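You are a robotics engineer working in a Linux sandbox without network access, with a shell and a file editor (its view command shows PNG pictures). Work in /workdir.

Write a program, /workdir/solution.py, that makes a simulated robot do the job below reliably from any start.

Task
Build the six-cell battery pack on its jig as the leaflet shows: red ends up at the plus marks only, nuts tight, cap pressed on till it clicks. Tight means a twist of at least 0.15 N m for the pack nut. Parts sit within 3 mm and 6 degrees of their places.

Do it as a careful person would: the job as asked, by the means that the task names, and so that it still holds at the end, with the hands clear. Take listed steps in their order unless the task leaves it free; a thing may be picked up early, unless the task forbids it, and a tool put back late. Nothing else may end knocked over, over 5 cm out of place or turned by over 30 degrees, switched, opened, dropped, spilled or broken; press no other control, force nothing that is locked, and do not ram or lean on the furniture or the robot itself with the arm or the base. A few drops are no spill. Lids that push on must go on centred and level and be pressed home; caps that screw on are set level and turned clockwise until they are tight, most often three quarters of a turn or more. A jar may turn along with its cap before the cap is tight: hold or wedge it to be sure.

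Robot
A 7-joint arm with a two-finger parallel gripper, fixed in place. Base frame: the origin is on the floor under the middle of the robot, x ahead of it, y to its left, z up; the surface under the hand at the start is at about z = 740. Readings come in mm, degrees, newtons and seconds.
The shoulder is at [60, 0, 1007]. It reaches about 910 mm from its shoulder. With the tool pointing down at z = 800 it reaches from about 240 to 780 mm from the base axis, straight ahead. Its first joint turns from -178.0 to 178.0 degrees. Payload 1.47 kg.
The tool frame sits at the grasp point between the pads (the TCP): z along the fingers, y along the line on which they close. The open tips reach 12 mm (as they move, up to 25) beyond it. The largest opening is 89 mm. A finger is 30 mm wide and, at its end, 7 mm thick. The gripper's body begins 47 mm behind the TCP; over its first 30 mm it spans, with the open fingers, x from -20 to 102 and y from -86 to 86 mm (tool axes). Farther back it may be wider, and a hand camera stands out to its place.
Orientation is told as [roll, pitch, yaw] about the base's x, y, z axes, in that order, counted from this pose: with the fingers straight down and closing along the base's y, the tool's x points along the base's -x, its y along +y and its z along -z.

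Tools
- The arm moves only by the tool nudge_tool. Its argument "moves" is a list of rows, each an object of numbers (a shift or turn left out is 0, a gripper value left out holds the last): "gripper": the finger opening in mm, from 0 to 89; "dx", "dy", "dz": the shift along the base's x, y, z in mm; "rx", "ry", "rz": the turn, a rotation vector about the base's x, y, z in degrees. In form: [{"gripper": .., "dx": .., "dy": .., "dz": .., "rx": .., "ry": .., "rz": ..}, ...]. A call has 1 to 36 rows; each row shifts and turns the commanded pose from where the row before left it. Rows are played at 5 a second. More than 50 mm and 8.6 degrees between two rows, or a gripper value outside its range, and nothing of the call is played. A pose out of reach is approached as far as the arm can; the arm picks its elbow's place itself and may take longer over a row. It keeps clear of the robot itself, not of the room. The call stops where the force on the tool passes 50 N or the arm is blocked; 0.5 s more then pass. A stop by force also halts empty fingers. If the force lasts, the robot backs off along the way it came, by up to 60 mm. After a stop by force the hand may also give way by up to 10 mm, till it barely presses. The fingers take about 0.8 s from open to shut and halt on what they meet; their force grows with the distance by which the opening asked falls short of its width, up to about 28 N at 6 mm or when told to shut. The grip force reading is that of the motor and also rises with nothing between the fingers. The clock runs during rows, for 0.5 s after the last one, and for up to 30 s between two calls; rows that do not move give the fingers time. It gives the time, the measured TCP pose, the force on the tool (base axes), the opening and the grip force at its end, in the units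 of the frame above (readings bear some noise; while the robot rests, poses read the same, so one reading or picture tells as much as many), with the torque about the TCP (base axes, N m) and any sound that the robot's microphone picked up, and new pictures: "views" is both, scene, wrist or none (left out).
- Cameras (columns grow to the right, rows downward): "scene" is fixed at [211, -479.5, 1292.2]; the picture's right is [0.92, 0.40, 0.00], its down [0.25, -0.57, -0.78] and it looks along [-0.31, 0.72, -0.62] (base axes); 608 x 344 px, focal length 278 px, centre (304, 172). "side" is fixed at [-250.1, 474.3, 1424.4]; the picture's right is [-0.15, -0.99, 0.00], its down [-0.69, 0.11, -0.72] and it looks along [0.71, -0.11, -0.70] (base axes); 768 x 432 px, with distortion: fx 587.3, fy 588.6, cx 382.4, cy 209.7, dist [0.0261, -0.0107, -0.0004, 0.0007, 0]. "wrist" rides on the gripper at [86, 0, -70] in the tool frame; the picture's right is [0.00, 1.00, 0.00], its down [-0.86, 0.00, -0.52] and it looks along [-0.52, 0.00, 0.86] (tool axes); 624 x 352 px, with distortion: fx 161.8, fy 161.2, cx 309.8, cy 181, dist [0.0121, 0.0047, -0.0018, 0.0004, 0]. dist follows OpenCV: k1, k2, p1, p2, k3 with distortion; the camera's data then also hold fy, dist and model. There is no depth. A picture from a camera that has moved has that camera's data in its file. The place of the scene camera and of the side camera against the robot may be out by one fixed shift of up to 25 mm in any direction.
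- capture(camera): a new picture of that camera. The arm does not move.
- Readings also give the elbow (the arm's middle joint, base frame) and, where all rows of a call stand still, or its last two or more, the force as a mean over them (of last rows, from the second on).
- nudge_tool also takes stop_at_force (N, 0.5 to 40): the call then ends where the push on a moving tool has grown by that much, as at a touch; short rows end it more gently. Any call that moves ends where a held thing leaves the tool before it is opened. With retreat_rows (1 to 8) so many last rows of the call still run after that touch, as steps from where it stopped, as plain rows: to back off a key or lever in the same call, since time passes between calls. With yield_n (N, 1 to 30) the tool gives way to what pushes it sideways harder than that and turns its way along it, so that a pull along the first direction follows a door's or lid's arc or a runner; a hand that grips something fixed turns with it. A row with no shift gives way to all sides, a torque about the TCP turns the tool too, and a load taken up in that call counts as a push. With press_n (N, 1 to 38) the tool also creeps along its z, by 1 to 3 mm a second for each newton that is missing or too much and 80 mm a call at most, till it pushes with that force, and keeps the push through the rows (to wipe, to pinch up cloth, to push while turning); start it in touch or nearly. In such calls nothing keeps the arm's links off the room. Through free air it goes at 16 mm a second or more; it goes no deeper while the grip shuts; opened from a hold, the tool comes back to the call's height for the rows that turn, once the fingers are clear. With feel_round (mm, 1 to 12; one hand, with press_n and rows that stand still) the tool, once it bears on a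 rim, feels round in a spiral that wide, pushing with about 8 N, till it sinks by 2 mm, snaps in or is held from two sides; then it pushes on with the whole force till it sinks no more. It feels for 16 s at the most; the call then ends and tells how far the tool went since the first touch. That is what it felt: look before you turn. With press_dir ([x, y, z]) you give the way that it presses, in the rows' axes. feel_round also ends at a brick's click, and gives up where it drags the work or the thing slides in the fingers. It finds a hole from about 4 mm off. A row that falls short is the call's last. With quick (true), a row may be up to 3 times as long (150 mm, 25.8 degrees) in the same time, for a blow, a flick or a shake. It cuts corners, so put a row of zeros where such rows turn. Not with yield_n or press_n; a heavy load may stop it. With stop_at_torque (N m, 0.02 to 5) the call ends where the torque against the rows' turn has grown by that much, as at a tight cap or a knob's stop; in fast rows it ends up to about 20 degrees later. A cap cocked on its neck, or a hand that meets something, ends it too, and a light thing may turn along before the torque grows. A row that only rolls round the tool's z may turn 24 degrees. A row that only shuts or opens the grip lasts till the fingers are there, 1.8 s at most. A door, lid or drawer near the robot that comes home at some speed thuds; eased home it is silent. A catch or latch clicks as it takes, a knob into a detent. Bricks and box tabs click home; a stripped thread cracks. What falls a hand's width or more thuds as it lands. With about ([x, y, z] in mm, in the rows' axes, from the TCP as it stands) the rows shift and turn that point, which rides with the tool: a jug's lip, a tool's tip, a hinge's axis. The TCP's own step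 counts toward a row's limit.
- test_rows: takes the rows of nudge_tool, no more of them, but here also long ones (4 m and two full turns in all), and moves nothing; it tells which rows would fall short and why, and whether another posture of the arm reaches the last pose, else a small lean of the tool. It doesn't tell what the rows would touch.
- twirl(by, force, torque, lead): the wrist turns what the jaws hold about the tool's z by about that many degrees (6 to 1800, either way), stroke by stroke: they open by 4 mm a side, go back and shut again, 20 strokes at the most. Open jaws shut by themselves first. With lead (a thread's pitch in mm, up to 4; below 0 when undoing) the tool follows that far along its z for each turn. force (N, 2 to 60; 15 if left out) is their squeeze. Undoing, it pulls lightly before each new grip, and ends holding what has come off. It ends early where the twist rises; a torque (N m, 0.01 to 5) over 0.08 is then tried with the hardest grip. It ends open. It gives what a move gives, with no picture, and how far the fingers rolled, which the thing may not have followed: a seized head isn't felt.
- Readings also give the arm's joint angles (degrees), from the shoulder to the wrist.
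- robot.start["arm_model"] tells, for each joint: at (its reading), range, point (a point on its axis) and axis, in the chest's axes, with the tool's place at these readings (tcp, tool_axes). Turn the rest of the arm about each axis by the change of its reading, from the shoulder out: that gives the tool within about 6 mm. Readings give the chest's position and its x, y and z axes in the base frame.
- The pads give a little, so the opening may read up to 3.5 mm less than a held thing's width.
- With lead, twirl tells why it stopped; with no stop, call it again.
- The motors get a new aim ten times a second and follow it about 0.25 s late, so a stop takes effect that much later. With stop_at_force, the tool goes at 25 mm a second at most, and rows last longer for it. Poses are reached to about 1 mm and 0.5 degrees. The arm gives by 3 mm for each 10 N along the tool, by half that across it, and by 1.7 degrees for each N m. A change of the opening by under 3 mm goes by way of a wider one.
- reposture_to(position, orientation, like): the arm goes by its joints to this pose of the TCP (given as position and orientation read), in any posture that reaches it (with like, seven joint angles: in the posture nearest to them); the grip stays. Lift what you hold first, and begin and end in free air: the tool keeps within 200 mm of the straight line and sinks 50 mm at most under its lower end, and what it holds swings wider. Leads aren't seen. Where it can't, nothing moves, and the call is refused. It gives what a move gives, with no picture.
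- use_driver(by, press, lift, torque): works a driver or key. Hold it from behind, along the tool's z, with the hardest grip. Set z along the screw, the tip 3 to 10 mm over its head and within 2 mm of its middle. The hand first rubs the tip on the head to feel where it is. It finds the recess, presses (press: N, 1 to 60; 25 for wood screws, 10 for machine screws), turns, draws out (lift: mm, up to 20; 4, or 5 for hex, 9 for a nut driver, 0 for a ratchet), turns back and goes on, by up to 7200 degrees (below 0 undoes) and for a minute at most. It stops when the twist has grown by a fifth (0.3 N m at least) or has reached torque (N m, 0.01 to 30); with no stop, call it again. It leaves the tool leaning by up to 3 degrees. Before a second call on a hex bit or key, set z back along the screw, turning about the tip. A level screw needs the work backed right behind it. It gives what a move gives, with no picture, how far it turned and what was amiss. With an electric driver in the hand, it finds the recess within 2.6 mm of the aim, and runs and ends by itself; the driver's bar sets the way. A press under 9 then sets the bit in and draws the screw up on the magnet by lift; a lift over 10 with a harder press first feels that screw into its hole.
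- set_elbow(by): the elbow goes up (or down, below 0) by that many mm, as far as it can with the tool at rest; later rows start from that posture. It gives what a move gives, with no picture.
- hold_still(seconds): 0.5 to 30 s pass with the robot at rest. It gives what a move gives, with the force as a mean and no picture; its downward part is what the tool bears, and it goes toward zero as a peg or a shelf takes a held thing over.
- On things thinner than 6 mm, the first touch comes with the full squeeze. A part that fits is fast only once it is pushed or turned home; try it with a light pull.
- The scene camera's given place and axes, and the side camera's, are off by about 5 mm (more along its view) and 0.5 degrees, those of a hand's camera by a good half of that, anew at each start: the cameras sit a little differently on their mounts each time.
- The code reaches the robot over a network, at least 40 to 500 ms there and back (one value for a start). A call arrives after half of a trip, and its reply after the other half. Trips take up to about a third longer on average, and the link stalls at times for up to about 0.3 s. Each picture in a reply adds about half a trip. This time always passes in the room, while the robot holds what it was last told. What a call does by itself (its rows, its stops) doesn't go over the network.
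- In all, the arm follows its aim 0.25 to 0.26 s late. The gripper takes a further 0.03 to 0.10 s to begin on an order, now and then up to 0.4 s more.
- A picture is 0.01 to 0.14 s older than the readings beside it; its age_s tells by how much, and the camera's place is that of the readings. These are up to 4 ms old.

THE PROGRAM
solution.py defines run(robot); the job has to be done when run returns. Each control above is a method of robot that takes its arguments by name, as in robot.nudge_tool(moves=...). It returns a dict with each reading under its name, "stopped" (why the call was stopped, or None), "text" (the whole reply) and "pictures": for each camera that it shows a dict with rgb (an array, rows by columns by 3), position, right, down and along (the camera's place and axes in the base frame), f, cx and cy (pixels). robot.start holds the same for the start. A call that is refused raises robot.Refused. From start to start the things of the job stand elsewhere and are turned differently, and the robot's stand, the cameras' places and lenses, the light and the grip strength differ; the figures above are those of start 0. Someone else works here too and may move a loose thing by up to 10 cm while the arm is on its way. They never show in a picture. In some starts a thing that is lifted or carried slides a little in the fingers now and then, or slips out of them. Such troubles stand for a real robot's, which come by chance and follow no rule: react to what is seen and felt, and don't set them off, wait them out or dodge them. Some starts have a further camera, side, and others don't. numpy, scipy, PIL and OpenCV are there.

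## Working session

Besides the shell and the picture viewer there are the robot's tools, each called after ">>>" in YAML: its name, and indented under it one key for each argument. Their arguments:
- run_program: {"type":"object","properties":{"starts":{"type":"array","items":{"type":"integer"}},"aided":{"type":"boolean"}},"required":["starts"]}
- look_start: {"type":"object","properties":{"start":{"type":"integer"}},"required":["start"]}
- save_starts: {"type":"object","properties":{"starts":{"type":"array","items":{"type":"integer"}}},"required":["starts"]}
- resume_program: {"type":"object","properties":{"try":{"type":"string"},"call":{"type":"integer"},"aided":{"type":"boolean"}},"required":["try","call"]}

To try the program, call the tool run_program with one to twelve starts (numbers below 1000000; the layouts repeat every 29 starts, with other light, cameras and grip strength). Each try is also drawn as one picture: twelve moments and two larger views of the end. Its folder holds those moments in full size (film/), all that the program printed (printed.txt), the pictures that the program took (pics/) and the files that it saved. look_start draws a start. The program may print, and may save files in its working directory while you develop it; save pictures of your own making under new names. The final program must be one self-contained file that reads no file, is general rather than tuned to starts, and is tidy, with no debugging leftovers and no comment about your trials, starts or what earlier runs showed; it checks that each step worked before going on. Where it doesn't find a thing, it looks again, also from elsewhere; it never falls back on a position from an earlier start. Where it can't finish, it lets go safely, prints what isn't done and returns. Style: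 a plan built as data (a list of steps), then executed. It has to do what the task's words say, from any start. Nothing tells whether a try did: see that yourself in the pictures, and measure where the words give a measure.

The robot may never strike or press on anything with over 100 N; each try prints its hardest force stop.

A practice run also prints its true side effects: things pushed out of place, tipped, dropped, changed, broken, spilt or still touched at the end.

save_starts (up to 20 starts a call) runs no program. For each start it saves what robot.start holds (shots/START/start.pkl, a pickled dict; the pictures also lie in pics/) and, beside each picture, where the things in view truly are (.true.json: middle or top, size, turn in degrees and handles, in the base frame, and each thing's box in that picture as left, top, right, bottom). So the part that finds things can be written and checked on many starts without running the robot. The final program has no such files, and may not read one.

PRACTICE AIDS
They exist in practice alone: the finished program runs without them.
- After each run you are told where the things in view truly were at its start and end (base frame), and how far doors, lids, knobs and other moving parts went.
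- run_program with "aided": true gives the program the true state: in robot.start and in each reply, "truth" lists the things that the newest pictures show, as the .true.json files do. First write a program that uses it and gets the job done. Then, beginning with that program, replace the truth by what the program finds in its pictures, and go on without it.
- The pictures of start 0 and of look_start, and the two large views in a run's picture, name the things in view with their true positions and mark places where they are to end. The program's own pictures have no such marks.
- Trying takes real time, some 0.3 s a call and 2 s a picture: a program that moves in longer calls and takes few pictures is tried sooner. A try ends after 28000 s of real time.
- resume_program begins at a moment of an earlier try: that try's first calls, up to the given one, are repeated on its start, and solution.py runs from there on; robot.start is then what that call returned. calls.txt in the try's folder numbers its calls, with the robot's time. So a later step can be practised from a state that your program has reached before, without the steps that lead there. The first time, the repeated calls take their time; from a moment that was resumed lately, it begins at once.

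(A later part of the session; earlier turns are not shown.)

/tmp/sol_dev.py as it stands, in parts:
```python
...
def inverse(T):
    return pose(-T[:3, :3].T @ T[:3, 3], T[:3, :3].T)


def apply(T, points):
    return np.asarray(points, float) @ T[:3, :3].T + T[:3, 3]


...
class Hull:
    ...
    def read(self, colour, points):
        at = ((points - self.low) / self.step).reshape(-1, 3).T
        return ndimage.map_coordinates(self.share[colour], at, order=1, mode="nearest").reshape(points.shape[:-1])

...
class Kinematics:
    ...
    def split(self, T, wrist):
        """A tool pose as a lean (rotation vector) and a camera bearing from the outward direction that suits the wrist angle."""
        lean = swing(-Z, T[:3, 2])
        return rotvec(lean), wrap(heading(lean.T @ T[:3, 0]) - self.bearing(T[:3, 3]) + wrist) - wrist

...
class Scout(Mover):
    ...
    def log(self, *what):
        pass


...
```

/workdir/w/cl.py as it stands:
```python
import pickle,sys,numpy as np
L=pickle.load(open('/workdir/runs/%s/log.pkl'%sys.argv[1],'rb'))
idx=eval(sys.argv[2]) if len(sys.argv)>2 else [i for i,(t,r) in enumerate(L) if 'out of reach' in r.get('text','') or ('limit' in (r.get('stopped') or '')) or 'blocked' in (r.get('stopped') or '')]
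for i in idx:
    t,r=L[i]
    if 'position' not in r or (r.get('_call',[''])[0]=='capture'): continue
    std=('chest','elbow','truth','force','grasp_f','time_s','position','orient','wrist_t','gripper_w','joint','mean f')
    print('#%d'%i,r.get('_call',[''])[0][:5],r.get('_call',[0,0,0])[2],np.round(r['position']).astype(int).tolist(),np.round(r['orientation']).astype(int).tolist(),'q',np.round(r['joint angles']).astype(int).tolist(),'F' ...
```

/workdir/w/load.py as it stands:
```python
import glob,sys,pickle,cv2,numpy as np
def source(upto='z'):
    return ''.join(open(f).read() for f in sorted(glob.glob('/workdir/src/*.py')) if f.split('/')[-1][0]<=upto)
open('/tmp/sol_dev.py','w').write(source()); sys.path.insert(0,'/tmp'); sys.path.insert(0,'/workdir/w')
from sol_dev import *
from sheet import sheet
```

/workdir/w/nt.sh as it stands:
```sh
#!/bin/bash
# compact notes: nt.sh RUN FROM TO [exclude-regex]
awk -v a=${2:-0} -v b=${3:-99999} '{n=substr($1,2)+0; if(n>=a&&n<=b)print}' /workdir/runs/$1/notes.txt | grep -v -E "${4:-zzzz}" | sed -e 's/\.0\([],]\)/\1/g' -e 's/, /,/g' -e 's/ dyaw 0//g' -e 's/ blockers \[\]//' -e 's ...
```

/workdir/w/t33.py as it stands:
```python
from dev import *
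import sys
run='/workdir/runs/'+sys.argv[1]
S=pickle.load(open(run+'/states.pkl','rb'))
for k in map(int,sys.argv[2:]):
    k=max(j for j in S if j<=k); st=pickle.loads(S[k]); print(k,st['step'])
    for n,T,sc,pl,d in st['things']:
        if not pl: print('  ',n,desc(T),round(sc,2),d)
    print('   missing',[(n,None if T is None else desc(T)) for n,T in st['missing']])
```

>>> run_program:
  starts: [148,150,151,152,153,154,155,156,157,158,159,160]
  aided: true

```text
start 148: the program ran to its end; ended at 1261 s after 449 calls; force stops 0; side effects: none; picture: runs/042_start148/film.png
truly, at the start (base frame, mm): cell holder middle [622.0, 397.0, 783.0], turned -51.0 degrees; battery cell middle [242.0, 462.0, 780.0], turned -45.0 degrees; battery cell middle [248.0, 409.0, 775.0], turned 10.0 degrees; battery cell middle [242.0, 570.0, 775.0], turned 177.0 degrees; battery cell middle [315.0, 462.0, 780.0], turned -45.0 degrees; battery cell middle [382.0, 600.0, 775.0], turned 161.0 degrees; battery cell middle [352.0, 499.0, 780.0], turned -45.0 degrees; cell spacer middle [375.0, 291.0, 760.0], turned -45.0 degrees; contact board middle [420.0, 128.0, 748.0], turned -21.0 degrees; pack nut middle [560.0, 218.0, 752.0], turned -45.0 degrees; pack nut middle [576.0, 257.0, 752.0], turned 134.0 degrees; connector cap middle [500.0, 241.0, 748.0], turned 107.0 degrees; red motor arm middle [599.0, 9.0, 770.0], turned -45.0 degrees; yellow motor arm middle [645.0, 55.0, 770.0], turned -45.0 degrees; yellow motor arm middle [691.0, -83.0, 770.0], turned -45.0 degrees; nut board middle [560.0, 218.0, 747.0], turned -45.0 degrees
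truly, at the end (base frame, mm): cell holder middle [449.0, 364.0, 791.0], turned -45.0 degrees; battery cell middle [491.0, 322.0, 787.0], turned 146.0 degrees; battery cell middle [406.0, 407.0, 787.0], turned 82.0 degrees; battery cell middle [474.0, 339.0, 787.0], turned 127.0 degrees; battery cell middle [423.0, 390.0, 787.0], turned 35.0 degrees; battery cell middle [440.0, 373.0, 787.0], turned 81.0 degrees; battery cell middle [457.0, 356.0, 787.0], turned -146.0 degrees; cell spacer middle [449.0, 365.0, 815.0], turned -45.0 degrees; contact board middle [449.0, 365.0, 830.0], turned -45.0 degrees; pack nut middle [507.0, 306.0, 831.0], turned 172.0 degrees; pack nut middle [391.0, 423.0, 831.0], turned 137.0 degrees; connector cap middle [449.0, 365.0, 835.0], turned 135.0 degrees; pack parts board middle [354.0, 269.0, 747.0], turned -45.0 degrees; cell stand middle [297.0, 481.0, 750.0], turned -45.0 degrees; nut board middle [560.0, 218.0, 747.0], turned -45.0 degrees; battery pack leaflet middle [646.0, 561.0, 873.0], turned -45.0 degrees
Trying to put the holder in the jig: a move ended early: stopped in row 8: the held thing left the tool; the commanded pose is now the measured one.
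The pack is built.

start 150: the program ran to its end; ended at 1224 s after 473 calls; force stops 0; side effects: none; picture: runs/042_start150/film.png
truly, at the start (base frame, mm): cell holder middle [505.0, 554.0, 783.0], turned -53.0 degrees; battery cell middle [277.0, 498.0, 780.0], turned -45.0 degrees; battery cell middle [230.0, 400.0, 775.0], turned -40.0 degrees; battery cell middle [287.0, 602.0, 775.0], turned 176.0 degrees; battery cell middle [351.0, 498.0, 780.0], turned -45.0 degrees; battery cell middle [248.0, 562.0, 775.0], turned 141.0 degrees; battery cell middle [387.0, 535.0, 780.0], turned -45.0 degrees; cell spacer middle [386.0, 331.0, 760.0], turned -37.0 degrees; contact board middle [453.0, 170.0, 752.0], turned 157.0 degrees; pack nut middle [493.0, 321.0, 746.0], turned 168.0 degrees; pack nut middle [616.0, 335.0, 746.0], turned 117.0 degrees; connector cap middle [595.0, 265.0, 747.0], turned -115.0 degrees; pack parts board middle [367.0, 306.0, 747.0], turned -37.0 degrees; red motor arm middle [635.0, 44.0, 770.0], turned -45.0 degrees; nut board middle [659.0, 272.0, 747.0], turned -42.0 degrees; yellow motor arm middle [681.0, 90.0, 770.0], turned -45.0 degrees
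truly, at the end (base frame, mm): cell holder middle [484.0, 400.0, 791.0], turned -45.0 degrees; battery cell middle [527.0, 357.0, 787.0], turned -107.0 degrees; battery cell middle [442.0, 442.0, 787.0], turned 34.0 degrees; battery cell middle [476.0, 408.0, 787.0], turned 135.0 degrees; battery cell middle [459.0, 425.0, 787.0], turned -2.0 degrees; battery cell middle [510.0, 374.0, 787.0], turned -167.0 degrees; battery cell middle [493.0, 391.0, 787.0], turned -131.0 degrees; cell spacer middle [484.0, 400.0, 815.0], turned -45.0 degrees; contact board middle [485.0, 400.0, 830.0], turned -45.0 degrees; pack nut middle [427.0, 458.0, 831.0], turned 153.0 degrees; pack nut middle [542.0, 342.0, 831.0], turned -11.0 degrees; connector cap middle [485.0, 400.0, 835.0], turned 135.0 degrees; pack parts board middle [367.0, 306.0, 747.0], turned -37.0 degrees; cell stand middle [332.0, 516.0, 750.0], turned -45.0 degrees; nut board middle [659.0, 272.0, 747.0], turned -42.0 degrees; battery pack leaflet middle [685.0, 623.0, 873.0], turned -37.0 degrees
Trying to put in cell 3 with its red end up: a move ended early: stopped in row 5: the held thing left the tool; the commanded pose is now the measured one.
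The pack is built.

start 151: the program ran to its end; ended at 840 s after 453 calls; force stops 0; side effects: none; picture: runs/042_start151/film.png
truly, at the start (base frame, mm): 
truly, at the end (base frame, mm): cell holder middle [475.0, -160.0, 791.0], turned -90.0 degrees; battery cell middle [475.0, -173.0, 787.0], turned 169.0 degrees; battery cell middle [475.0, -100.0, 787.0], turned -130.0 degrees; battery cell middle [475.0, -148.0, 787.0], turned -101.0 degrees; battery cell middle [475.0, -125.0, 787.0], turned -165.0 degrees; battery cell middle [475.0, -197.0, 787.0], turned -124.0 degrees; battery cell middle [859.0, 235.0, 753.0], turned 45.0 degrees; cell spacer middle [366.0, -144.0, 760.0], turned -81.0 degrees; contact board middle [305.0, -154.0, 763.0], turned -81.0 degrees; pack nut middle [360.0, -410.0, 746.0], turned -130.0 degrees; pack nut middle [436.0, -416.0, 746.0], turned -103.0 degrees; connector cap middle [323.0, -341.0, 748.0], turned 147.0 degrees; nut board middle [450.0, -342.0, 747.0], turned -90.0 degrees; pack parts board middle [336.0, -149.0, 747.0], turned -81.0 degrees; yellow propeller middle [470.0, -518.0, 750.0], turned -92.0 degrees; yellow motor arm middle [395.0, -518.0, 770.0], turned -90.0 degrees
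Trying to put in cell 1 with its red end down: a move ended early: stopped in row 11: the held thing left the tool; the commanded pose is now the measured one.
Looking round: the cell wasn't found.
Trying to put in cell 3 with its red end down: the cell wasn't found.
Trying to put in cell 3 with its red end down: the cell wasn't found.
Trying to put in cell 3 with its red end down: the cell wasn't found.
Trying to put in cell 3 with its red end down: the cell wasn't found.
Trying to put in cell 3 with its red end down: the cell wasn't found.
Trying to put in cell 3 with its red end down: the cell wasn't found.
Trying to put in cell 3 with its red end down: the cell wasn't found.
Not done: put in cell 3 with its red end down; put on the spacer; put on the contact board; put on the first nut; run the first nut down; put on the second nut; tighten the second nut; tighten the first nut; make sure that the second nut is still tight; press on the cap.

start 152: the program ran to its end; ended at 1174 s after 398 calls; force stops 0; side effects: none; picture: runs/042_start152/film.png
truly, at the start (base frame, mm): cell holder middle [503.0, 440.0, 783.0], turned -52.0 degrees; battery cell middle [275.0, 404.0, 780.0], turned -40.0 degrees; battery cell middle [388.0, 357.0, 775.0], turned -105.0 degrees; battery cell middle [265.0, 479.0, 775.0], turned -1.0 degrees; battery cell middle [348.0, 411.0, 780.0], turned -40.0 degrees; battery cell middle [432.0, 548.0, 775.0], turned -25.0 degrees; battery cell middle [382.0, 451.0, 780.0], turned -40.0 degrees; cell spacer middle [402.0, 244.0, 760.0], turned -41.0 degrees; contact board middle [361.0, 197.0, 763.0], turned -41.0 degrees; pack nut middle [697.0, 291.0, 746.0], turned 18.0 degrees; pack nut middle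 [635.0, 297.0, 746.0], turned 63.0 degrees; connector cap middle [580.0, 81.0, 748.0], turned 72.0 degrees; pack parts board middle [382.0, 220.0, 747.0], turned -41.0 degrees; cell stand middle [328.0, 428.0, 750.0], turned -40.0 degrees; nut board middle [595.0, 182.0, 747.0], turned -45.0 degrees; battery pack leaflet middle [657.0, 572.0, 873.0], turned -50.0 degrees
truly, at the end (base frame, mm): cell holder middle [485.0, 329.0, 791.0], turned -45.0 degrees; battery cell middle [527.0, 286.0, 787.0], turned -120.0 degrees; battery cell middle [442.0, 371.0, 787.0], turned 171.0 degrees; battery cell middle [510.0, 303.0, 787.0], turned -91.0 degrees; battery cell middle [459.0, 354.0, 787.0], turned -176.0 degrees; battery cell middle [476.0, 337.0, 787.0], turned -95.0 degrees; battery cell middle [493.0, 320.0, 787.0], turned -133.0 degrees; cell spacer middle [485.0, 328.0, 815.0], turned -45.0 degrees; contact board middle [485.0, 329.0, 830.0], turned -45.0 degrees; pack nut middle [543.0, 271.0, 831.0], turned -125.0 degrees; pack nut middle [427.0, 386.0, 831.0], turned 53.0 degrees; connector cap middle [485.0, 329.0, 835.0], turned -45.0 degrees; pack parts board middle [382.0, 220.0, 747.0], turned -41.0 degrees; cell stand middle [328.0, 428.0, 750.0], turned -40.0 degrees; nut board middle [595.0, 182.0, 747.0], turned -45.0 degrees; battery pack leaflet middle [657.0, 572.0, 873.0], turned -50.0 degrees
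The pack is built.

start 153: the program ran to its end; ended at 1101 s after 414 calls; force stops 0; side effects: none; picture: runs/042_start153/film.png
truly, at the start (base frame, mm): cell holder middle [498.0, 592.0, 783.0], turned 134.0 degrees; battery cell middle [132.0, 521.0, 780.0], turned -41.0 degrees; battery cell middle [171.0, 487.0, 780.0], turned -41.0 degrees; battery cell middle [163.0, 668.0, 775.0], turned -59.0 degrees; battery cell middle [205.0, 526.0, 780.0], turned -41.0 degrees; battery cell middle [368.0, 759.0, 775.0], turned -139.0 degrees; battery cell middle [239.0, 565.0, 780.0], turned -41.0 degrees; cell spacer middle [313.0, 381.0, 760.0], turned -44.0 degrees; contact board middle [241.0, 353.0, 760.0], turned 143.0 degrees; pack nut middle [403.0, 386.0, 746.0], turned -153.0 degrees; pack nut middle [555.0, 432.0, 746.0], turned 86.0 degrees; connector cap middle [485.0, 195.0, 748.0], turned 173.0 degrees; cell stand middle [186.0, 543.0, 750.0], turned -41.0 degrees; pack parts board middle [292.0, 359.0, 747.0], turned -44.0 degrees; black plug middle [124.0, 704.0, 747.0], turned -45.0 degrees; yellow plug middle [102.0, 753.0, 747.0], turned -45.0 degrees
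truly, at the end (base frame, mm): cell holder middle [414.0, 471.0, 791.0], turned -45.0 degrees; battery cell middle [456.0, 428.0, 787.0], turned 64.0 degrees; battery cell middle [371.0, 513.0, 787.0], turned 5.0 degrees; battery cell middle [439.0, 445.0, 787.0], turned -43.0 degrees; battery cell middle [422.0, 462.0, 787.0], turned 44.0 degrees; battery cell middle [405.0, 479.0, 787.0], turned -92.0 degrees; battery cell middle [388.0, 496.0, 787.0], turned 37.0 degrees; cell spacer middle [414.0, 471.0, 815.0], turned -45.0 degrees; contact board middle [414.0, 471.0, 830.0], turned -45.0 degrees; pack nut middle [356.0, 529.0, 831.0], turned 152.0 degrees; pack nut middle [472.0, 413.0, 831.0], turned -80.0 degrees; connector cap middle [414.0, 471.0, 835.0], turned -45.0 degrees; pack parts board middle [292.0, 359.0, 747.0], turned -44.0 degrees; nut board middle [525.0, 324.0, 747.0], turned -45.0 degrees; cell stand middle [186.0, 543.0, 750.0], turned -41.0 degrees; battery pack leaflet middle [691.0, 622.0, 873.0], turned -52.0 degrees
The pack is built.

start 154: the program ran to its end; ended at 1140 s after 397 calls; force stops 0; side effects: none; picture: runs/042_start154/film.png
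truly, at the start (base frame, mm): cell holder middle [544.0, -29.0, 783.0], turned 80.0 degrees; battery cell middle [369.0, 159.0, 780.0], turned -101.0 degrees; battery cell middle [359.0, 108.0, 780.0], turned -101.0 degrees; battery cell middle [438.0, 255.0, 775.0], turned 85.0 degrees; battery cell middle [410.0, 98.0, 780.0], turned -101.0 degrees; battery cell middle [659.0, 155.0, 775.0], turned 75.0 degrees; battery cell middle [461.0, 88.0, 780.0], turned -101.0 degrees; cell spacer middle [303.0, -78.0, 760.0], turned -86.0 degrees; contact board middle [238.0, 54.0, 759.0], turned 100.0 degrees; pack nut middle [423.0, -284.0, 746.0], turned 34.0 degrees; pack nut middle [429.0, -197.0, 746.0], turned 86.0 degrees; connector cap middle [279.0, -280.0, 748.0], turned 179.0 degrees; nut board middle [400.0, -242.0, 747.0], turned -90.0 degrees; pack parts board middle [272.0, -80.0, 747.0], turned -86.0 degrees; yellow propeller middle [420.0, -418.0, 750.0], turned -92.0 degrees; red propeller middle [485.0, -418.0, 750.0], turned -84.0 degrees
truly, at the end (base frame, mm): cell holder middle [425.0, -60.0, 791.0], turned -90.0 degrees; battery cell middle [426.0, -120.0, 787.0], turned 79.0 degrees; battery cell middle [425.0, 0.0, 787.0], turned -45.0 degrees; battery cell middle [425.0, -48.0, 787.0], turned -150.0 degrees; battery cell middle [425.0, -72.0, 787.0], turned -133.0 degrees; battery cell middle [425.0, -96.0, 787.0], turned -111.0 degrees; battery cell middle [425.0, -24.0, 787.0], turned 172.0 degrees; cell spacer middle [426.0, -60.0, 815.0], turned -90.0 degrees; contact board middle [426.0, -60.0, 830.0], turned -90.0 degrees; pack nut middle [425.0, 22.0, 831.0], turned 99.0 degrees; pack nut middle [425.0, -142.0, 831.0], turned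 10.0 degrees; connector cap middle [426.0, -60.0, 835.0], turned 91.0 degrees; pack parts board middle [272.0, -80.0, 747.0], turned -86.0 degrees; cell stand middle [415.0, 124.0, 750.0], turned -101.0 degrees; nut board middle [400.0, -242.0, 747.0], turned -90.0 degrees; battery pack leaflet middle [734.0, -97.0, 873.0], turned -85.0 degrees
The pack is built.

start 155: the program ran to its end; ended at 1084 s after 386 calls; force stops 0; side effects: none; picture: runs/042_start155/film.png
truly, at the start (base frame, mm): cell holder middle [531.0, -146.0, 783.0], turned -93.0 degrees; battery cell middle [420.0, 48.0, 780.0], turned -95.0 degrees; battery cell middle [232.0, 30.0, 775.0], turned 13.0 degrees; battery cell middle [348.0, 147.0, 775.0], turned 176.0 degrees; battery cell middle [468.0, -8.0, 780.0], turned -95.0 degrees; battery cell middle [406.0, 102.0, 775.0], turned 94.0 degrees; battery cell middle [519.0, -12.0, 780.0], turned -95.0 degrees; cell spacer middle [303.0, -157.0, 760.0], turned -98.0 degrees; contact board middle [210.0, -101.0, 752.0], turned 82.0 degrees; pack nut middle [373.0, -232.0, 746.0], turned 44.0 degrees; pack nut middle [483.0, -272.0, 746.0], turned 81.0 degrees; connector cap middle [362.0, -292.0, 748.0], turned -115.0 degrees; cell stand middle [470.0, 18.0, 750.0], turned -95.0 degrees; black plug middle [385.0, 210.0, 747.0], turned -90.0 degrees; yellow plug middle [404.0, 260.0, 747.0], turned -90.0 degrees; pack parts board middle [273.0, -153.0, 747.0], turned -98.0 degrees
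truly, at the end (base frame, mm): cell holder middle [425.0, -160.0, 791.0], turned -90.0 degrees; battery cell middle [425.0, -220.0, 787.0], turned -145.0 degrees; battery cell middle [425.0, -148.0, 787.0], turned -28.0 degrees; battery cell middle [425.0, -196.0, 787.0], turned 89.0 degrees; battery cell middle [424.0, -124.0, 787.0], turned 144.0 degrees; battery cell middle [424.0, -100.0, 787.0], turned -62.0 degrees; battery cell middle [425.0, -172.0, 787.0], turned -139.0 degrees; cell spacer middle [424.0, -160.0, 815.0], turned -90.0 degrees; contact board middle [425.0, -160.0, 830.0], turned -90.0 degrees; pack nut middle [425.0, -78.0, 831.0], turned -162.0 degrees; pack nut middle [425.0, -242.0, 831.0], turned -81.0 degrees; connector cap middle [425.0, -160.0, 835.0], turned -90.0 degrees; pack parts board middle [273.0, -153.0, 747.0], turned -98.0 degrees; cell stand middle [470.0, 17.0, 750.0], turned -95.0 degrees; nut board middle [400.0, -342.0, 747.0], turned -90.0 degrees; battery pack leaflet middle [713.0, -281.0, 873.0], turned -76.0 degrees
The pack is built.

start 156: the program ran to its end; ended at 1229 s after 425 calls; force stops 0; side effects: none; picture: runs/042_start156/film.png
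truly, at the start (base frame, mm): cell holder middle [569.0, 3.0, 783.0], turned 85.0 degrees; battery cell middle [379.0, 159.0, 780.0], turned -71.0 degrees; battery cell middle [323.0, 117.0, 775.0], turned 139.0 degrees; battery cell middle [428.0, 175.0, 780.0], turned -71.0 degrees; battery cell middle [445.0, 126.0, 780.0], turned -71.0 degrees; battery cell middle [477.0, 192.0, 780.0], turned -71.0 degrees; battery cell middle [494.0, 143.0, 780.0], turned -71.0 degrees; cell spacer middle [298.0, -85.0, 760.0], turned -87.0 degrees; contact board middle [230.0, -22.0, 762.0], turned 91.0 degrees; pack nut middle [496.0, -59.0, 746.0], turned 112.0 degrees; pack nut middle [426.0, -86.0, 754.0], turned -48.0 degrees; connector cap middle [360.0, -168.0, 748.0], turned -100.0 degrees; nut board middle [400.0, -242.0, 747.0], turned -90.0 degrees; pack parts board middle [267.0, -86.0, 747.0], turned -87.0 degrees; yellow propeller middle [420.0, -418.0, 750.0], turned -92.0 degrees; red propeller middle [485.0, -418.0, 750.0], turned -84.0 degrees
truly, at the end (base frame, mm): cell holder middle [425.0, -60.0, 791.0], turned -90.0 degrees; battery cell middle [425.0, -120.0, 787.0], turned 178.0 degrees; battery cell middle [425.0, 0.0, 787.0], turned -147.0 degrees; battery cell middle [425.0, -48.0, 787.0], turned -97.0 degrees; battery cell middle [425.0, -24.0, 787.0], turned -161.0 degrees; battery cell middle [425.0, -96.0, 787.0], turned -38.0 degrees; battery cell middle [425.0, -72.0, 787.0], turned -148.0 degrees; cell spacer middle [425.0, -60.0, 815.0], turned -90.0 degrees; contact board middle [425.0, -60.0, 830.0], turned -90.0 degrees; pack nut middle [425.0, 22.0, 831.0], turned 120.0 degrees; pack nut middle [425.0, -142.0, 831.0], turned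 129.0 degrees; connector cap middle [425.0, -60.0, 835.0], turned 90.0 degrees; pack parts board middle [267.0, -86.0, 747.0], turned -87.0 degrees; nut board middle [400.0, -242.0, 747.0], turned -90.0 degrees; cell stand middle [437.0, 151.0, 750.0], turned -71.0 degrees; battery pack leaflet middle [744.0, -125.0, 873.0], turned -84.0 degrees
Trying to put on the contact board: the fingers met something on the way to the board.
The pack is built.

start 157: the program ran to its end; ended at 1295 s after 508 calls; force stops 0; side effects: none; picture: runs/042_start157/film.png
truly, at the start (base frame, mm): 
truly, at the end (base frame, mm): cell holder middle [378.0, 435.0, 791.0], turned -45.0 degrees; battery cell middle [421.0, 393.0, 787.0], turned 64.0 degrees; battery cell middle [369.0, 444.0, 787.0], turned 28.0 degrees; battery cell middle [336.0, 478.0, 787.0], turned -4.0 degrees; battery cell middle [387.0, 427.0, 787.0], turned 81.0 degrees; battery cell middle [404.0, 410.0, 787.0], turned 4.0 degrees; battery cell middle [353.0, 461.0, 787.0], turned 29.0 degrees; cell spacer middle [378.0, 435.0, 815.0], turned -45.0 degrees; contact board middle [379.0, 435.0, 830.0], turned -45.0 degrees; pack nut middle [320.0, 493.0, 831.0], turned -58.0 degrees; pack nut middle [436.0, 377.0, 831.0], turned 34.0 degrees; connector cap middle [379.0, 435.0, 835.0], turned 135.0 degrees; pack parts board middle [300.0, 346.0, 747.0], turned -47.0 degrees; cell stand middle [217.0, 529.0, 750.0], turned -44.0 degrees; nut board middle [489.0, 288.0, 747.0], turned -45.0 degrees; battery pack leaflet middle [561.0, 683.0, 873.0], turned -43.0 degrees
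Trying to put in cell 2 with its red end up: a move ended early: stopped in row 8: the held thing left the tool; the commanded pose is now the measured one.
Trying to put in cell 3 with its red end up: the cell didn't come up with the hand.
Freeing the hand: the hand can't draw back: stopped in row 2: the held thing left the tool; the commanded pose is now the measured one.
The pack is built.

start 158: the program ran to its end; ended at 1051 s after 393 calls; force stops 0; side effects: none; picture: runs/042_start158/film.png
truly, at the start (base frame, mm): 
truly, at the end (base frame, mm): cell holder middle [425.0, -160.0, 791.0], turned -90.0 degrees; battery cell middle [425.0, -220.0, 787.0], turned -164.0 degrees; battery cell middle [425.0, -148.0, 787.0], turned 57.0 degrees; battery cell middle [425.0, -196.0, 787.0], turned -103.0 degrees; battery cell middle [425.0, -172.0, 787.0], turned 171.0 degrees; battery cell middle [425.0, -100.0, 787.0], turned -125.0 degrees; battery cell middle [425.0, -124.0, 787.0], turned -174.0 degrees; cell spacer middle [425.0, -160.0, 815.0], turned -90.0 degrees; contact board middle [425.0, -160.0, 830.0], turned -90.0 degrees; pack nut middle [425.0, -242.0, 831.0], turned 51.0 degrees; pack nut middle [425.0, -78.0, 831.0], turned 138.0 degrees; connector cap middle [425.0, -160.0, 835.0], turned 89.0 degrees; pack parts board middle [291.0, -145.0, 747.0], turned -89.0 degrees; nut board middle [400.0, -342.0, 747.0], turned -90.0 degrees; battery pack leaflet middle [703.0, -32.0, 873.0], turned -80.0 degrees; cell stand middle [361.0, 72.0, 750.0], turned -82.0 degrees
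The pack is built.

start 159: the program ran to its end; ended at 1343 s after 498 calls; force stops 0; side effects: none; picture: runs/042_start159/film.png
truly, at the start (base frame, mm): cell holder middle [428.0, 518.0, 783.0], turned -41.0 degrees; battery cell middle [170.0, 534.0, 780.0], turned -43.0 degrees; battery cell middle [127.0, 473.0, 775.0], turned -87.0 degrees; battery cell middle [71.0, 520.0, 775.0], turned -116.0 degrees; battery cell middle [244.0, 536.0, 780.0], turned -43.0 degrees; battery cell middle [279.0, 720.0, 775.0], turned -28.0 degrees; battery cell middle [279.0, 574.0, 780.0], turned -43.0 degrees; cell spacer middle [309.0, 360.0, 760.0], turned -48.0 degrees; contact board middle [263.0, 319.0, 763.0], turned -48.0 degrees; pack nut middle [341.0, 404.0, 752.0], turned 59.0 degrees; pack nut middle [546.0, 449.0, 746.0], turned -36.0 degrees; connector cap middle [427.0, 288.0, 748.0], turned -105.0 degrees; nut board middle [489.0, 288.0, 747.0], turned -45.0 degrees; red motor arm middle [529.0, 79.0, 770.0], turned -45.0 degrees; yellow motor arm middle [575.0, 125.0, 770.0], turned -45.0 degrees; pack parts board middle [286.0, 339.0, 747.0], turned -48.0 degrees
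truly, at the end (base frame, mm): cell holder middle [378.0, 435.0, 791.0], turned -45.0 degrees; battery cell middle [386.0, 426.0, 787.0], turned 12.0 degrees; battery cell middle [336.0, 477.0, 787.0], turned -38.0 degrees; battery cell middle [404.0, 409.0, 787.0], turned -103.0 degrees; battery cell middle [421.0, 392.0, 787.0], turned 96.0 degrees; battery cell middle [370.0, 443.0, 787.0], turned 9.0 degrees; battery cell middle [353.0, 460.0, 787.0], turned 55.0 degrees; cell spacer middle [378.0, 435.0, 815.0], turned -45.0 degrees; contact board middle [379.0, 435.0, 830.0], turned -45.0 degrees; pack nut middle [436.0, 377.0, 831.0], turned -144.0 degrees; pack nut middle [320.0, 493.0, 831.0], turned 3.0 degrees; connector cap middle [379.0, 435.0, 835.0], turned 135.0 degrees; pack parts board middle [286.0, 339.0, 747.0], turned -48.0 degrees; nut board middle [489.0, 288.0, 747.0], turned -45.0 degrees; cell stand middle [225.0, 554.0, 750.0], turned -43.0 degrees; battery pack leaflet middle [634.0, 596.0, 873.0], turned -38.0 degrees
Trying to put in cell 1 with its red end down: a move ended early: stopped in row 1: the held thing left the tool; the commanded pose is now the measured one.
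Trying to put in cell 3 with its red end down: a move ended early: stopped in row 1: the held thing left the tool; the commanded pose is now the measured one.
Trying to put on the first nut: a move ended early: stopped in row 12: the held thing left the tool; the commanded pose is now the measured one.
The pack is built.

start 160: the program ran to its end; ended at 1282 s after 438 calls; force stops 0; side effects: none; picture: runs/042_start160/film.png
truly, at the start (base frame, mm): cell holder middle [480.0, 433.0, 783.0], turned 136.0 degrees; battery cell middle [218.0, 433.0, 780.0], turned -50.0 degrees; battery cell middle [195.0, 338.0, 775.0], turned -48.0 degrees; battery cell middle [161.0, 477.0, 775.0], turned 80.0 degrees; battery cell middle [292.0, 427.0, 780.0], turned -50.0 degrees; battery cell middle [333.0, 548.0, 775.0], turned -17.0 degrees; battery cell middle [331.0, 461.0, 780.0], turned -50.0 degrees; cell spacer middle [375.0, 291.0, 760.0], turned -45.0 degrees; contact board middle [332.0, 247.0, 763.0], turned -45.0 degrees; pack nut middle [494.0, 258.0, 748.0], turned -54.0 degrees; pack nut middle [549.0, 292.0, 748.0], turned -81.0 degrees; connector cap middle [444.0, 144.0, 748.0], turned -82.0 degrees; cell stand middle [275.0, 447.0, 750.0], turned -50.0 degrees; pack parts board middle [354.0, 269.0, 747.0], turned -45.0 degrees; black plug middle [159.0, 598.0, 747.0], turned -45.0 degrees; yellow plug middle [138.0, 647.0, 747.0], turned -45.0 degrees
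truly, at the end (base frame, mm): cell holder middle [449.0, 365.0, 791.0], turned -45.0 degrees; battery cell middle [491.0, 322.0, 787.0], turned -121.0 degrees; battery cell middle [440.0, 373.0, 787.0], turned -125.0 degrees; battery cell middle [474.0, 339.0, 787.0], turned -14.0 degrees; battery cell middle [457.0, 356.0, 787.0], turned -149.0 degrees; battery cell middle [407.0, 407.0, 787.0], turned 53.0 degrees; battery cell middle [424.0, 390.0, 787.0], turned 11.0 degrees; cell spacer middle [449.0, 365.0, 815.0], turned -45.0 degrees; contact board middle [449.0, 365.0, 830.0], turned -45.0 degrees; pack nut middle [507.0, 307.0, 831.0], turned -65.0 degrees; pack nut middle [391.0, 423.0, 831.0], turned 22.0 degrees; connector cap middle [449.0, 365.0, 835.0], turned 135.0 degrees; pack parts board middle [354.0, 269.0, 747.0], turned -45.0 degrees; cell stand middle [275.0, 447.0, 750.0], turned -50.0 degrees; battery pack leaflet middle [631.0, 568.0, 873.0], turned -52.0 degrees; nut board middle [560.0, 218.0, 747.0], turned -45.0 degrees
Trying to put the holder in the jig: the holder didn't come up with the hand.
Freeing the hand: the hand can't draw back: stopped in row 1: the held thing left the tool; the commanded pose is now the measured one.
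Trying to put on the contact board: the board didn't come up with the hand.
The pack is built.
```

```bash
cd /workdir/w; n=$(grep -m1 "!!" ../runs/042_start151/notes.txt | sed 's/#\([0-9]*\).*/\1/'); ./nt.sh 042_start151 $((n-12)) $((n+40)) track | uniq | head -17;  python3 cl.py 042_start151 "range($n-4,$n+4)" | cut -c1-200; python3 - <<EOF
import pickle
L=pickle.load(open('../runs/042_start151/log.pkl','rb'))
for i,(t,r) in enumerate(L[$n-3:$n+120],$n-3):
    c=[t['centre'] for t in r.get('truth',[]) if t['name']=='battery cell' and t['tilt']==90]
    if c and 'wrist' in r.get('pictures',{}): print(i,r['time_s'],c,end='; ')
EOF
```

```text
#148 t296 examine cell at [465,48,781]: 0.78/0.98 [465,48,781] d[-0.  -0.3  0.7] tilt 180/180
#148 t296 move cost 3.1 grasp 0.5 open 39 tilt 0>0 goal [474,-125,787]
#150 t303 standoff 0.74/61
#153 t307 gripped w 20.7 F [-0.1,0.2,-0.2]
#156 t314 !! a move ended early: stopped in row 11: the held thing left the tool
#162 t325 examine spacer at [366,-145,760]: 0.92/0.87 [367,-144,761] d[ 0.6 -0.5  0.6] dyaw -180 tilt 0/0
#167 t335 examine cell at [478,-80,868]: 
#175 t356 !! Looking round: the cell wasn't found.
#179 t369 examine cell at [413,45,781]: 0.58/0.86 [412,44,780] d[-0.5 -1.5 -0.4] tilt 180/180
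#179 t369 move cost 3.4 grasp 0.5 open 39 tilt 0>0 goal [474,-125,787]
#181 t374 standoff 0.61/59
#184 t379 gripped w 20.9 F [0.3,-0.5,-0.3]
#188 t386 hold 0.76>0.52 d [-0,0,-0.1] r [0,0,-0] w 20.9 truth d[-0.3 -0.1  0.6] tilt 180/179
#192 t394 lower err [0.4,0.1,0] F [-0.3,0.5,0.9]
#195 t397 sits 0.45 off 0.5 lean 0.0 d[ 0.1 -0.6  0.5] tilt 180/180
#195 t397 === put in cell 2 with its red end down
#152 nudge 3 [465, 47, 808] [0, 0, -175] q [10, 5, -3, 141, 1, 34, 1] F [0, 0, 0] w39 
#153 nudge 2 [465, 47, 808] [0, 0, -175] q [10, 5, -3, 141, 0, 34, 2] F [0, 0, 0] w21 
#154 nudge 6 [466, 47, 834] [0, 0, -175] q [10, 1, -3, 140, 0, 39, 2] F [0, 1, -1] w21 
#155 nudge 4 [464, 47, 922] [0, 0, -175] q [10, -9, -3, 134, -1, 55, 2] F [1, -1, 0] w21 
#156 nudge 18 [478, -81, 921] [0, 0, 115] q [-2, -5, -9, 130, -1, 55, 55] F [0, -2, 0] w0 heard: thud | stopped in row 11: the held thing left the tool; the commanded pose is now the measured one
#157 nudge 2 [479, -79, 937] [0, 0, 115] q [-2, -6, -8, 129, -1, 57, 55] F [0, 0, 1] w0 
#158 nudge 10 [360, -135, 839] [0, 0, 127] q [-8, -15, -17, 155, -7, 39, 35] F [0, 0, 0] w89 
```

View /workdir/runs/042_start151/film/11_840s.png

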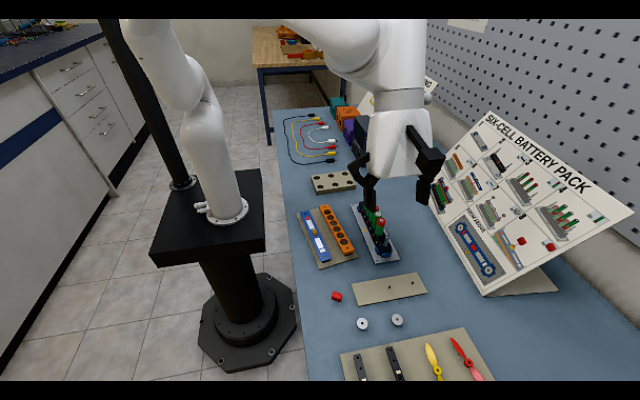

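```bash
cd /workdir/w; cat > t40.py <<'EOF'
from dev import *
import re,os
for run in sorted(glob.glob('../runs/0[2-4][0-9]_start*')):
    if not os.path.exists(run+'/notes.txt') or not os.path.exists(run+'/states.pkl'): continue
    N=open(run+'/notes.txt').read().splitlines()
    ev=[i for i,l in enumerate(N) if '!!' in l and 'put in cell' in l and ('left the tool' in l or 'slipped' in l or "come up" in l)]
    if not ev: continue
    S=pickle.load(open(run+'/states.pkl','rb')); st=pickle.loads(S[max(S)])
    if not st['things']: continue
    J=st['things'][0][1]; pts=[]
    for l in N[ev[0]:]:
        m=re.search(r'examine cell at .*?: [\d.]+/[\d.]+ \[([^\]]+)\].*tilt (8\d|9\d)/',l)
        if m:
            p=np.array(m[1].split(','),float)
            if not any(np.linalg.norm(p-q)<25 for q in pts): pts.append(p)
    print(run[8:],len(ev),[tuple(apply(inverse(J),p)[:2].round().astype(int).tolist()) for p in pts],'LOST' if any("Not done" in l for l in N) else '')
EOF
python3 t40.py
```

```text
025_start34 2 [(-350, 24), (-319, -145)] LOST
026_start9 1 [(-340, -19), (-297, -58)] LOST
031_start9 1 [(-324, -43)] 
033_start34 1 [] 
034_start112 1 [(-19, 66)] 
035_start111 1 [(-135, 78)] 
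041_start146 1 [(-297, -185)] 
041_start148 2 [(-223, -132), (-192, 27)] 
042_start150 1 [(-330, 24), (-295, -178)] 
042_start151 1 [] LOST
042_start157 2 [(-250, 62), (-313, -171)] 
042_start159 2 [(-168, 29), (-192, -7), (-342, 16)] 
```

```bash
cd /workdir/w; n=$(grep -m1 "!!" ../runs/042_start156/notes.txt | sed 's/#\([0-9]*\).*/\1/'); ./nt.sh 042_start156 $((n-10)) $((n+20)) track | uniq | head -12;  python3 cl.py 042_start156 "range($n-3,$n+2)" | cut -c1-170; python3 t33.py 042_start156 $n | head -8; n=$(grep -m1 "board didn't" ../runs/042_start160/notes.txt | sed 's/#\([0-9]*\).*/\1/'); ./nt.sh 042_start160 $((n-10)) $((n+20)) track | uniq | head -12;  python3 cl.py 042_start160 "range($n-1,$n+2)" | cut -c1-170
```

```text
#256 t567 sits 0.72 off 1.0 lean 0.2 d[ 0.7 -0.6  0. ] dyaw -180 tilt 0/0
#256 t567 === put on the contact board
#260 t577 examine board at [231,-22,763]: 0.85/1.53 [231,-22,762] d[ 0.9 -0.4  0.3] dyaw -0 tilt 5/5
#260 t577 move cost 19.7 grasp 5.9 open 26 tilt 17>12 goal [426,-61,822]
#263 t588 standoff 0.86/177
#265 t592 !! the fingers met something on the way to the board.
#272 t608 examine board at [231,-22,762]: 0.84/1.53 [231,-22,762] d[ 1.  -0.4  0.2] tilt 5/5
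#272 t608 move cost 20.3 grasp 5.9 open 26 tilt 17>12 goal [426,-61,822]
#275 t615 standoff 0.84/183
#278 t620 gripped w 8.1 F [0,-0.7,0.1]
#283 t633 hold 0.81>0.94 d [-0.1,-0.2,3.8] r [0,-0,-0.1] w 8.1 truth d[0.4 0.5 0.6] tilt 0/0
#262 nudge 31 [230, -19, 828] [0, -17, 91] q [-24, -51, 0, 180, 17, 60, 55] F [0, 0, 0] w26 
#264 nudge 6 [232, -21, 803] [0, -17, 91] q [-29, -43, 9, 181, 27, 53, 48] F [0, 0, -1] w26 
#265 nudge 3 [232, -20, 802] [0, -17, 91] q [-30, -43, 10, 181, 28, 53, 46] F [0, 0, 0] w26 out of reach, approached as far as the arm can: row 2 (row 2: the arm would me
#266 nudge 5 [231, -21, 841] [0, -17, 91] q [-32, -53, 9, 178, 24, 66, 49] F [0, 0, 0] w26 
256 put on the contact board
   jig [425.65 -60.03 740.  ] yaw -89.99 tilt 0.00 0.84 False
   board [230.86 -21.63 754.56] yaw 91.12 tilt 4.65 0.78 False
   cell stand [437.14 150.72 740.01] yaw 108.68 tilt 0.00 0.76 False
   parts tray [267.13 -86.43 739.99] yaw 93.31 tilt 0.00 0.62 False
   nut tray [ 400.67 -241.99  740.  ] yaw 90.00 tilt 0.00 0.82 False
   cap [ 360.56 -168.42  740.3 ] yaw 79.61 tilt 0.00 0.67 False
   nut [496.59 -59.72 740.26] yaw -90.86 tilt 0.00 0.8 False
#272 t626 sits 0.64 off 0.2 lean 0.1 d[-0.   0.1  0. ] dyaw 180 tilt 0/0
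#272 t626 === put on the contact board
#276 t635 examine board at [332,248,764]: 0.75/1.36 [332,248,764] d[-0.   0.6  0.8] dyaw -0 tilt 0/0
#276 t635 move cost 6.7 grasp 2.5 open 26 tilt 0>0 goal [450,365,822]
#278 t642 standoff 0.91/181
#281 t648 gripped w 8.1 F [0.8,-0.4,0.3]
#282 t651 !! the board didn't come up with the hand.
#287 t661 examine board at [333,248,763]: 0.77/1.35 [333,248,764] d[0.7 1.  0.8] dyaw -0 tilt 0/0
#291 t671 examine board at [333,248,764]: 0.85/1.65 [333,248,764] d[0.6 1.1 0.8] dyaw -0 tilt 0/0
#291 t671 move cost 6.7 grasp 2.5 open 26 tilt 0>0 goal [450,365,822]
#293 t681 standoff 0.86/181
#296 t686 gripped w 8.0 F [0.8,-0.2,-0.4]
#281 nudge 2 [332, 247, 789] [0, 0, 135] q [41, 1, 1, 150, 0, 28, 87] F [1, 0, 0] w8 
#282 nudge 6 [333, 248, 814] [0, 0, 135] q [41, -3, 1, 149, 0, 34, 87] F [0, 0, 0] w0 stopped in row 6: the held thing left the tool; the commanded pose is now the measur
#283 nudge 5 [332, 248, 855] [0, 0, 135] q [41, -9, 2, 147, 1, 42, 87] F [1, 1, 0] w0 
```

```bash
cd /workdir; ls; ls w src; wc -l src/*.py; cat w/fin.py
```

```text
pics
runs
shots
solution.py
src
src_v1
start0
w
src:
a_geom.py
b_shapes.py
c_photo.py
c_search.py
d_arm.py
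e_bench.py
f_mover.py
g_scout.py
h_handler.py
i_builder.py

w:
a.png
b.png
b1.py
c.png
cal0.py
cl.py
dev.py
dims.py
e1.py
e10.py
e11.py
e12.py
e13.py
e14.py
e15.py
e2.py
e3.py
e4.py
e5.py
e6.py
e7.py
e8.py
e9.py
ed.py
fin.py
final.py
holds.pkl
holds.py
hook.py
lg.py
load.py
m1.py
m2.py
m3.py
m4.py
m5.py
m6.py
m7.py
m8.py
m9.py
mc_a.txt
mc_b.txt
mc_new.txt
mc_old.txt
mk.sh
nt.sh
o.png
o1.png
rs.sh
sheet.py
st1.py
t1.py
t10.py
t11.py
t12.py
t13.py
t14.py
t15.py
t16.py
t17.py
t18.py
t19.py
t2.py
t20.py
t21.py
t22.py
t23.py
t24.py
t25.py
t26.py
t27.py
t28.py
t3.py
t30.py
t31.py
t32.py
t33.py
t34.py
t35.py
t36.py
t37.py
t38.py
t39.py
t4.py
t40.py
t5.py
t6.py
t7.py
t8.py
t9.py
truth.py
view.py
x1.py
x2.py
xlib.py
xp.py
   176 src/a_geom.py
   402 src/b_shapes.py
   286 src/c_photo.py
   243 src/c_search.py
   212 src/d_arm.py
   104 src/e_bench.py
   200 src/f_mover.py
   211 src/g_scout.py
   233 src/h_handler.py
   280 src/i_builder.py
  2347 total
"""builds the tidy program from src/"""
import glob,re,sys,ast
src=''.join(open(f).read() for f in sorted(glob.glob('/workdir/src/*.py')))
src=src.replace("\n    def log(self, *what):\n        pass\n","")
src=src.replace("            free = arm.reading\n","")
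src=src.replace("        why = arm.stopped\n        self.log(\"resists\", why)\n","        why = arm.stopped\n")
src=re.sub(r'^ *(self|builder)\.log\(.*\n','',src,flags=re.M)
doc='''"""Builds the six-cell battery pack on its jig.

The hand camera finds the jig and the parts by matching models of their shapes to its photos. Each part is picked up
(after being turned over or cleared of neighbours, if need be), felt into its place, and checked there. PLAN, at the
end of the file, lists the steps.
"""
'''
src=doc+src+'''

def run(robot):
    build(Builder(robot))
'''
ast.parse(src)
assert '.log(' not in src.replace('np.log(','')
open(sys.argv[1] if len(sys.argv)>1 else '/workdir/solution.py','w').write(src)
print(len(src.splitlines()),'lines')
```

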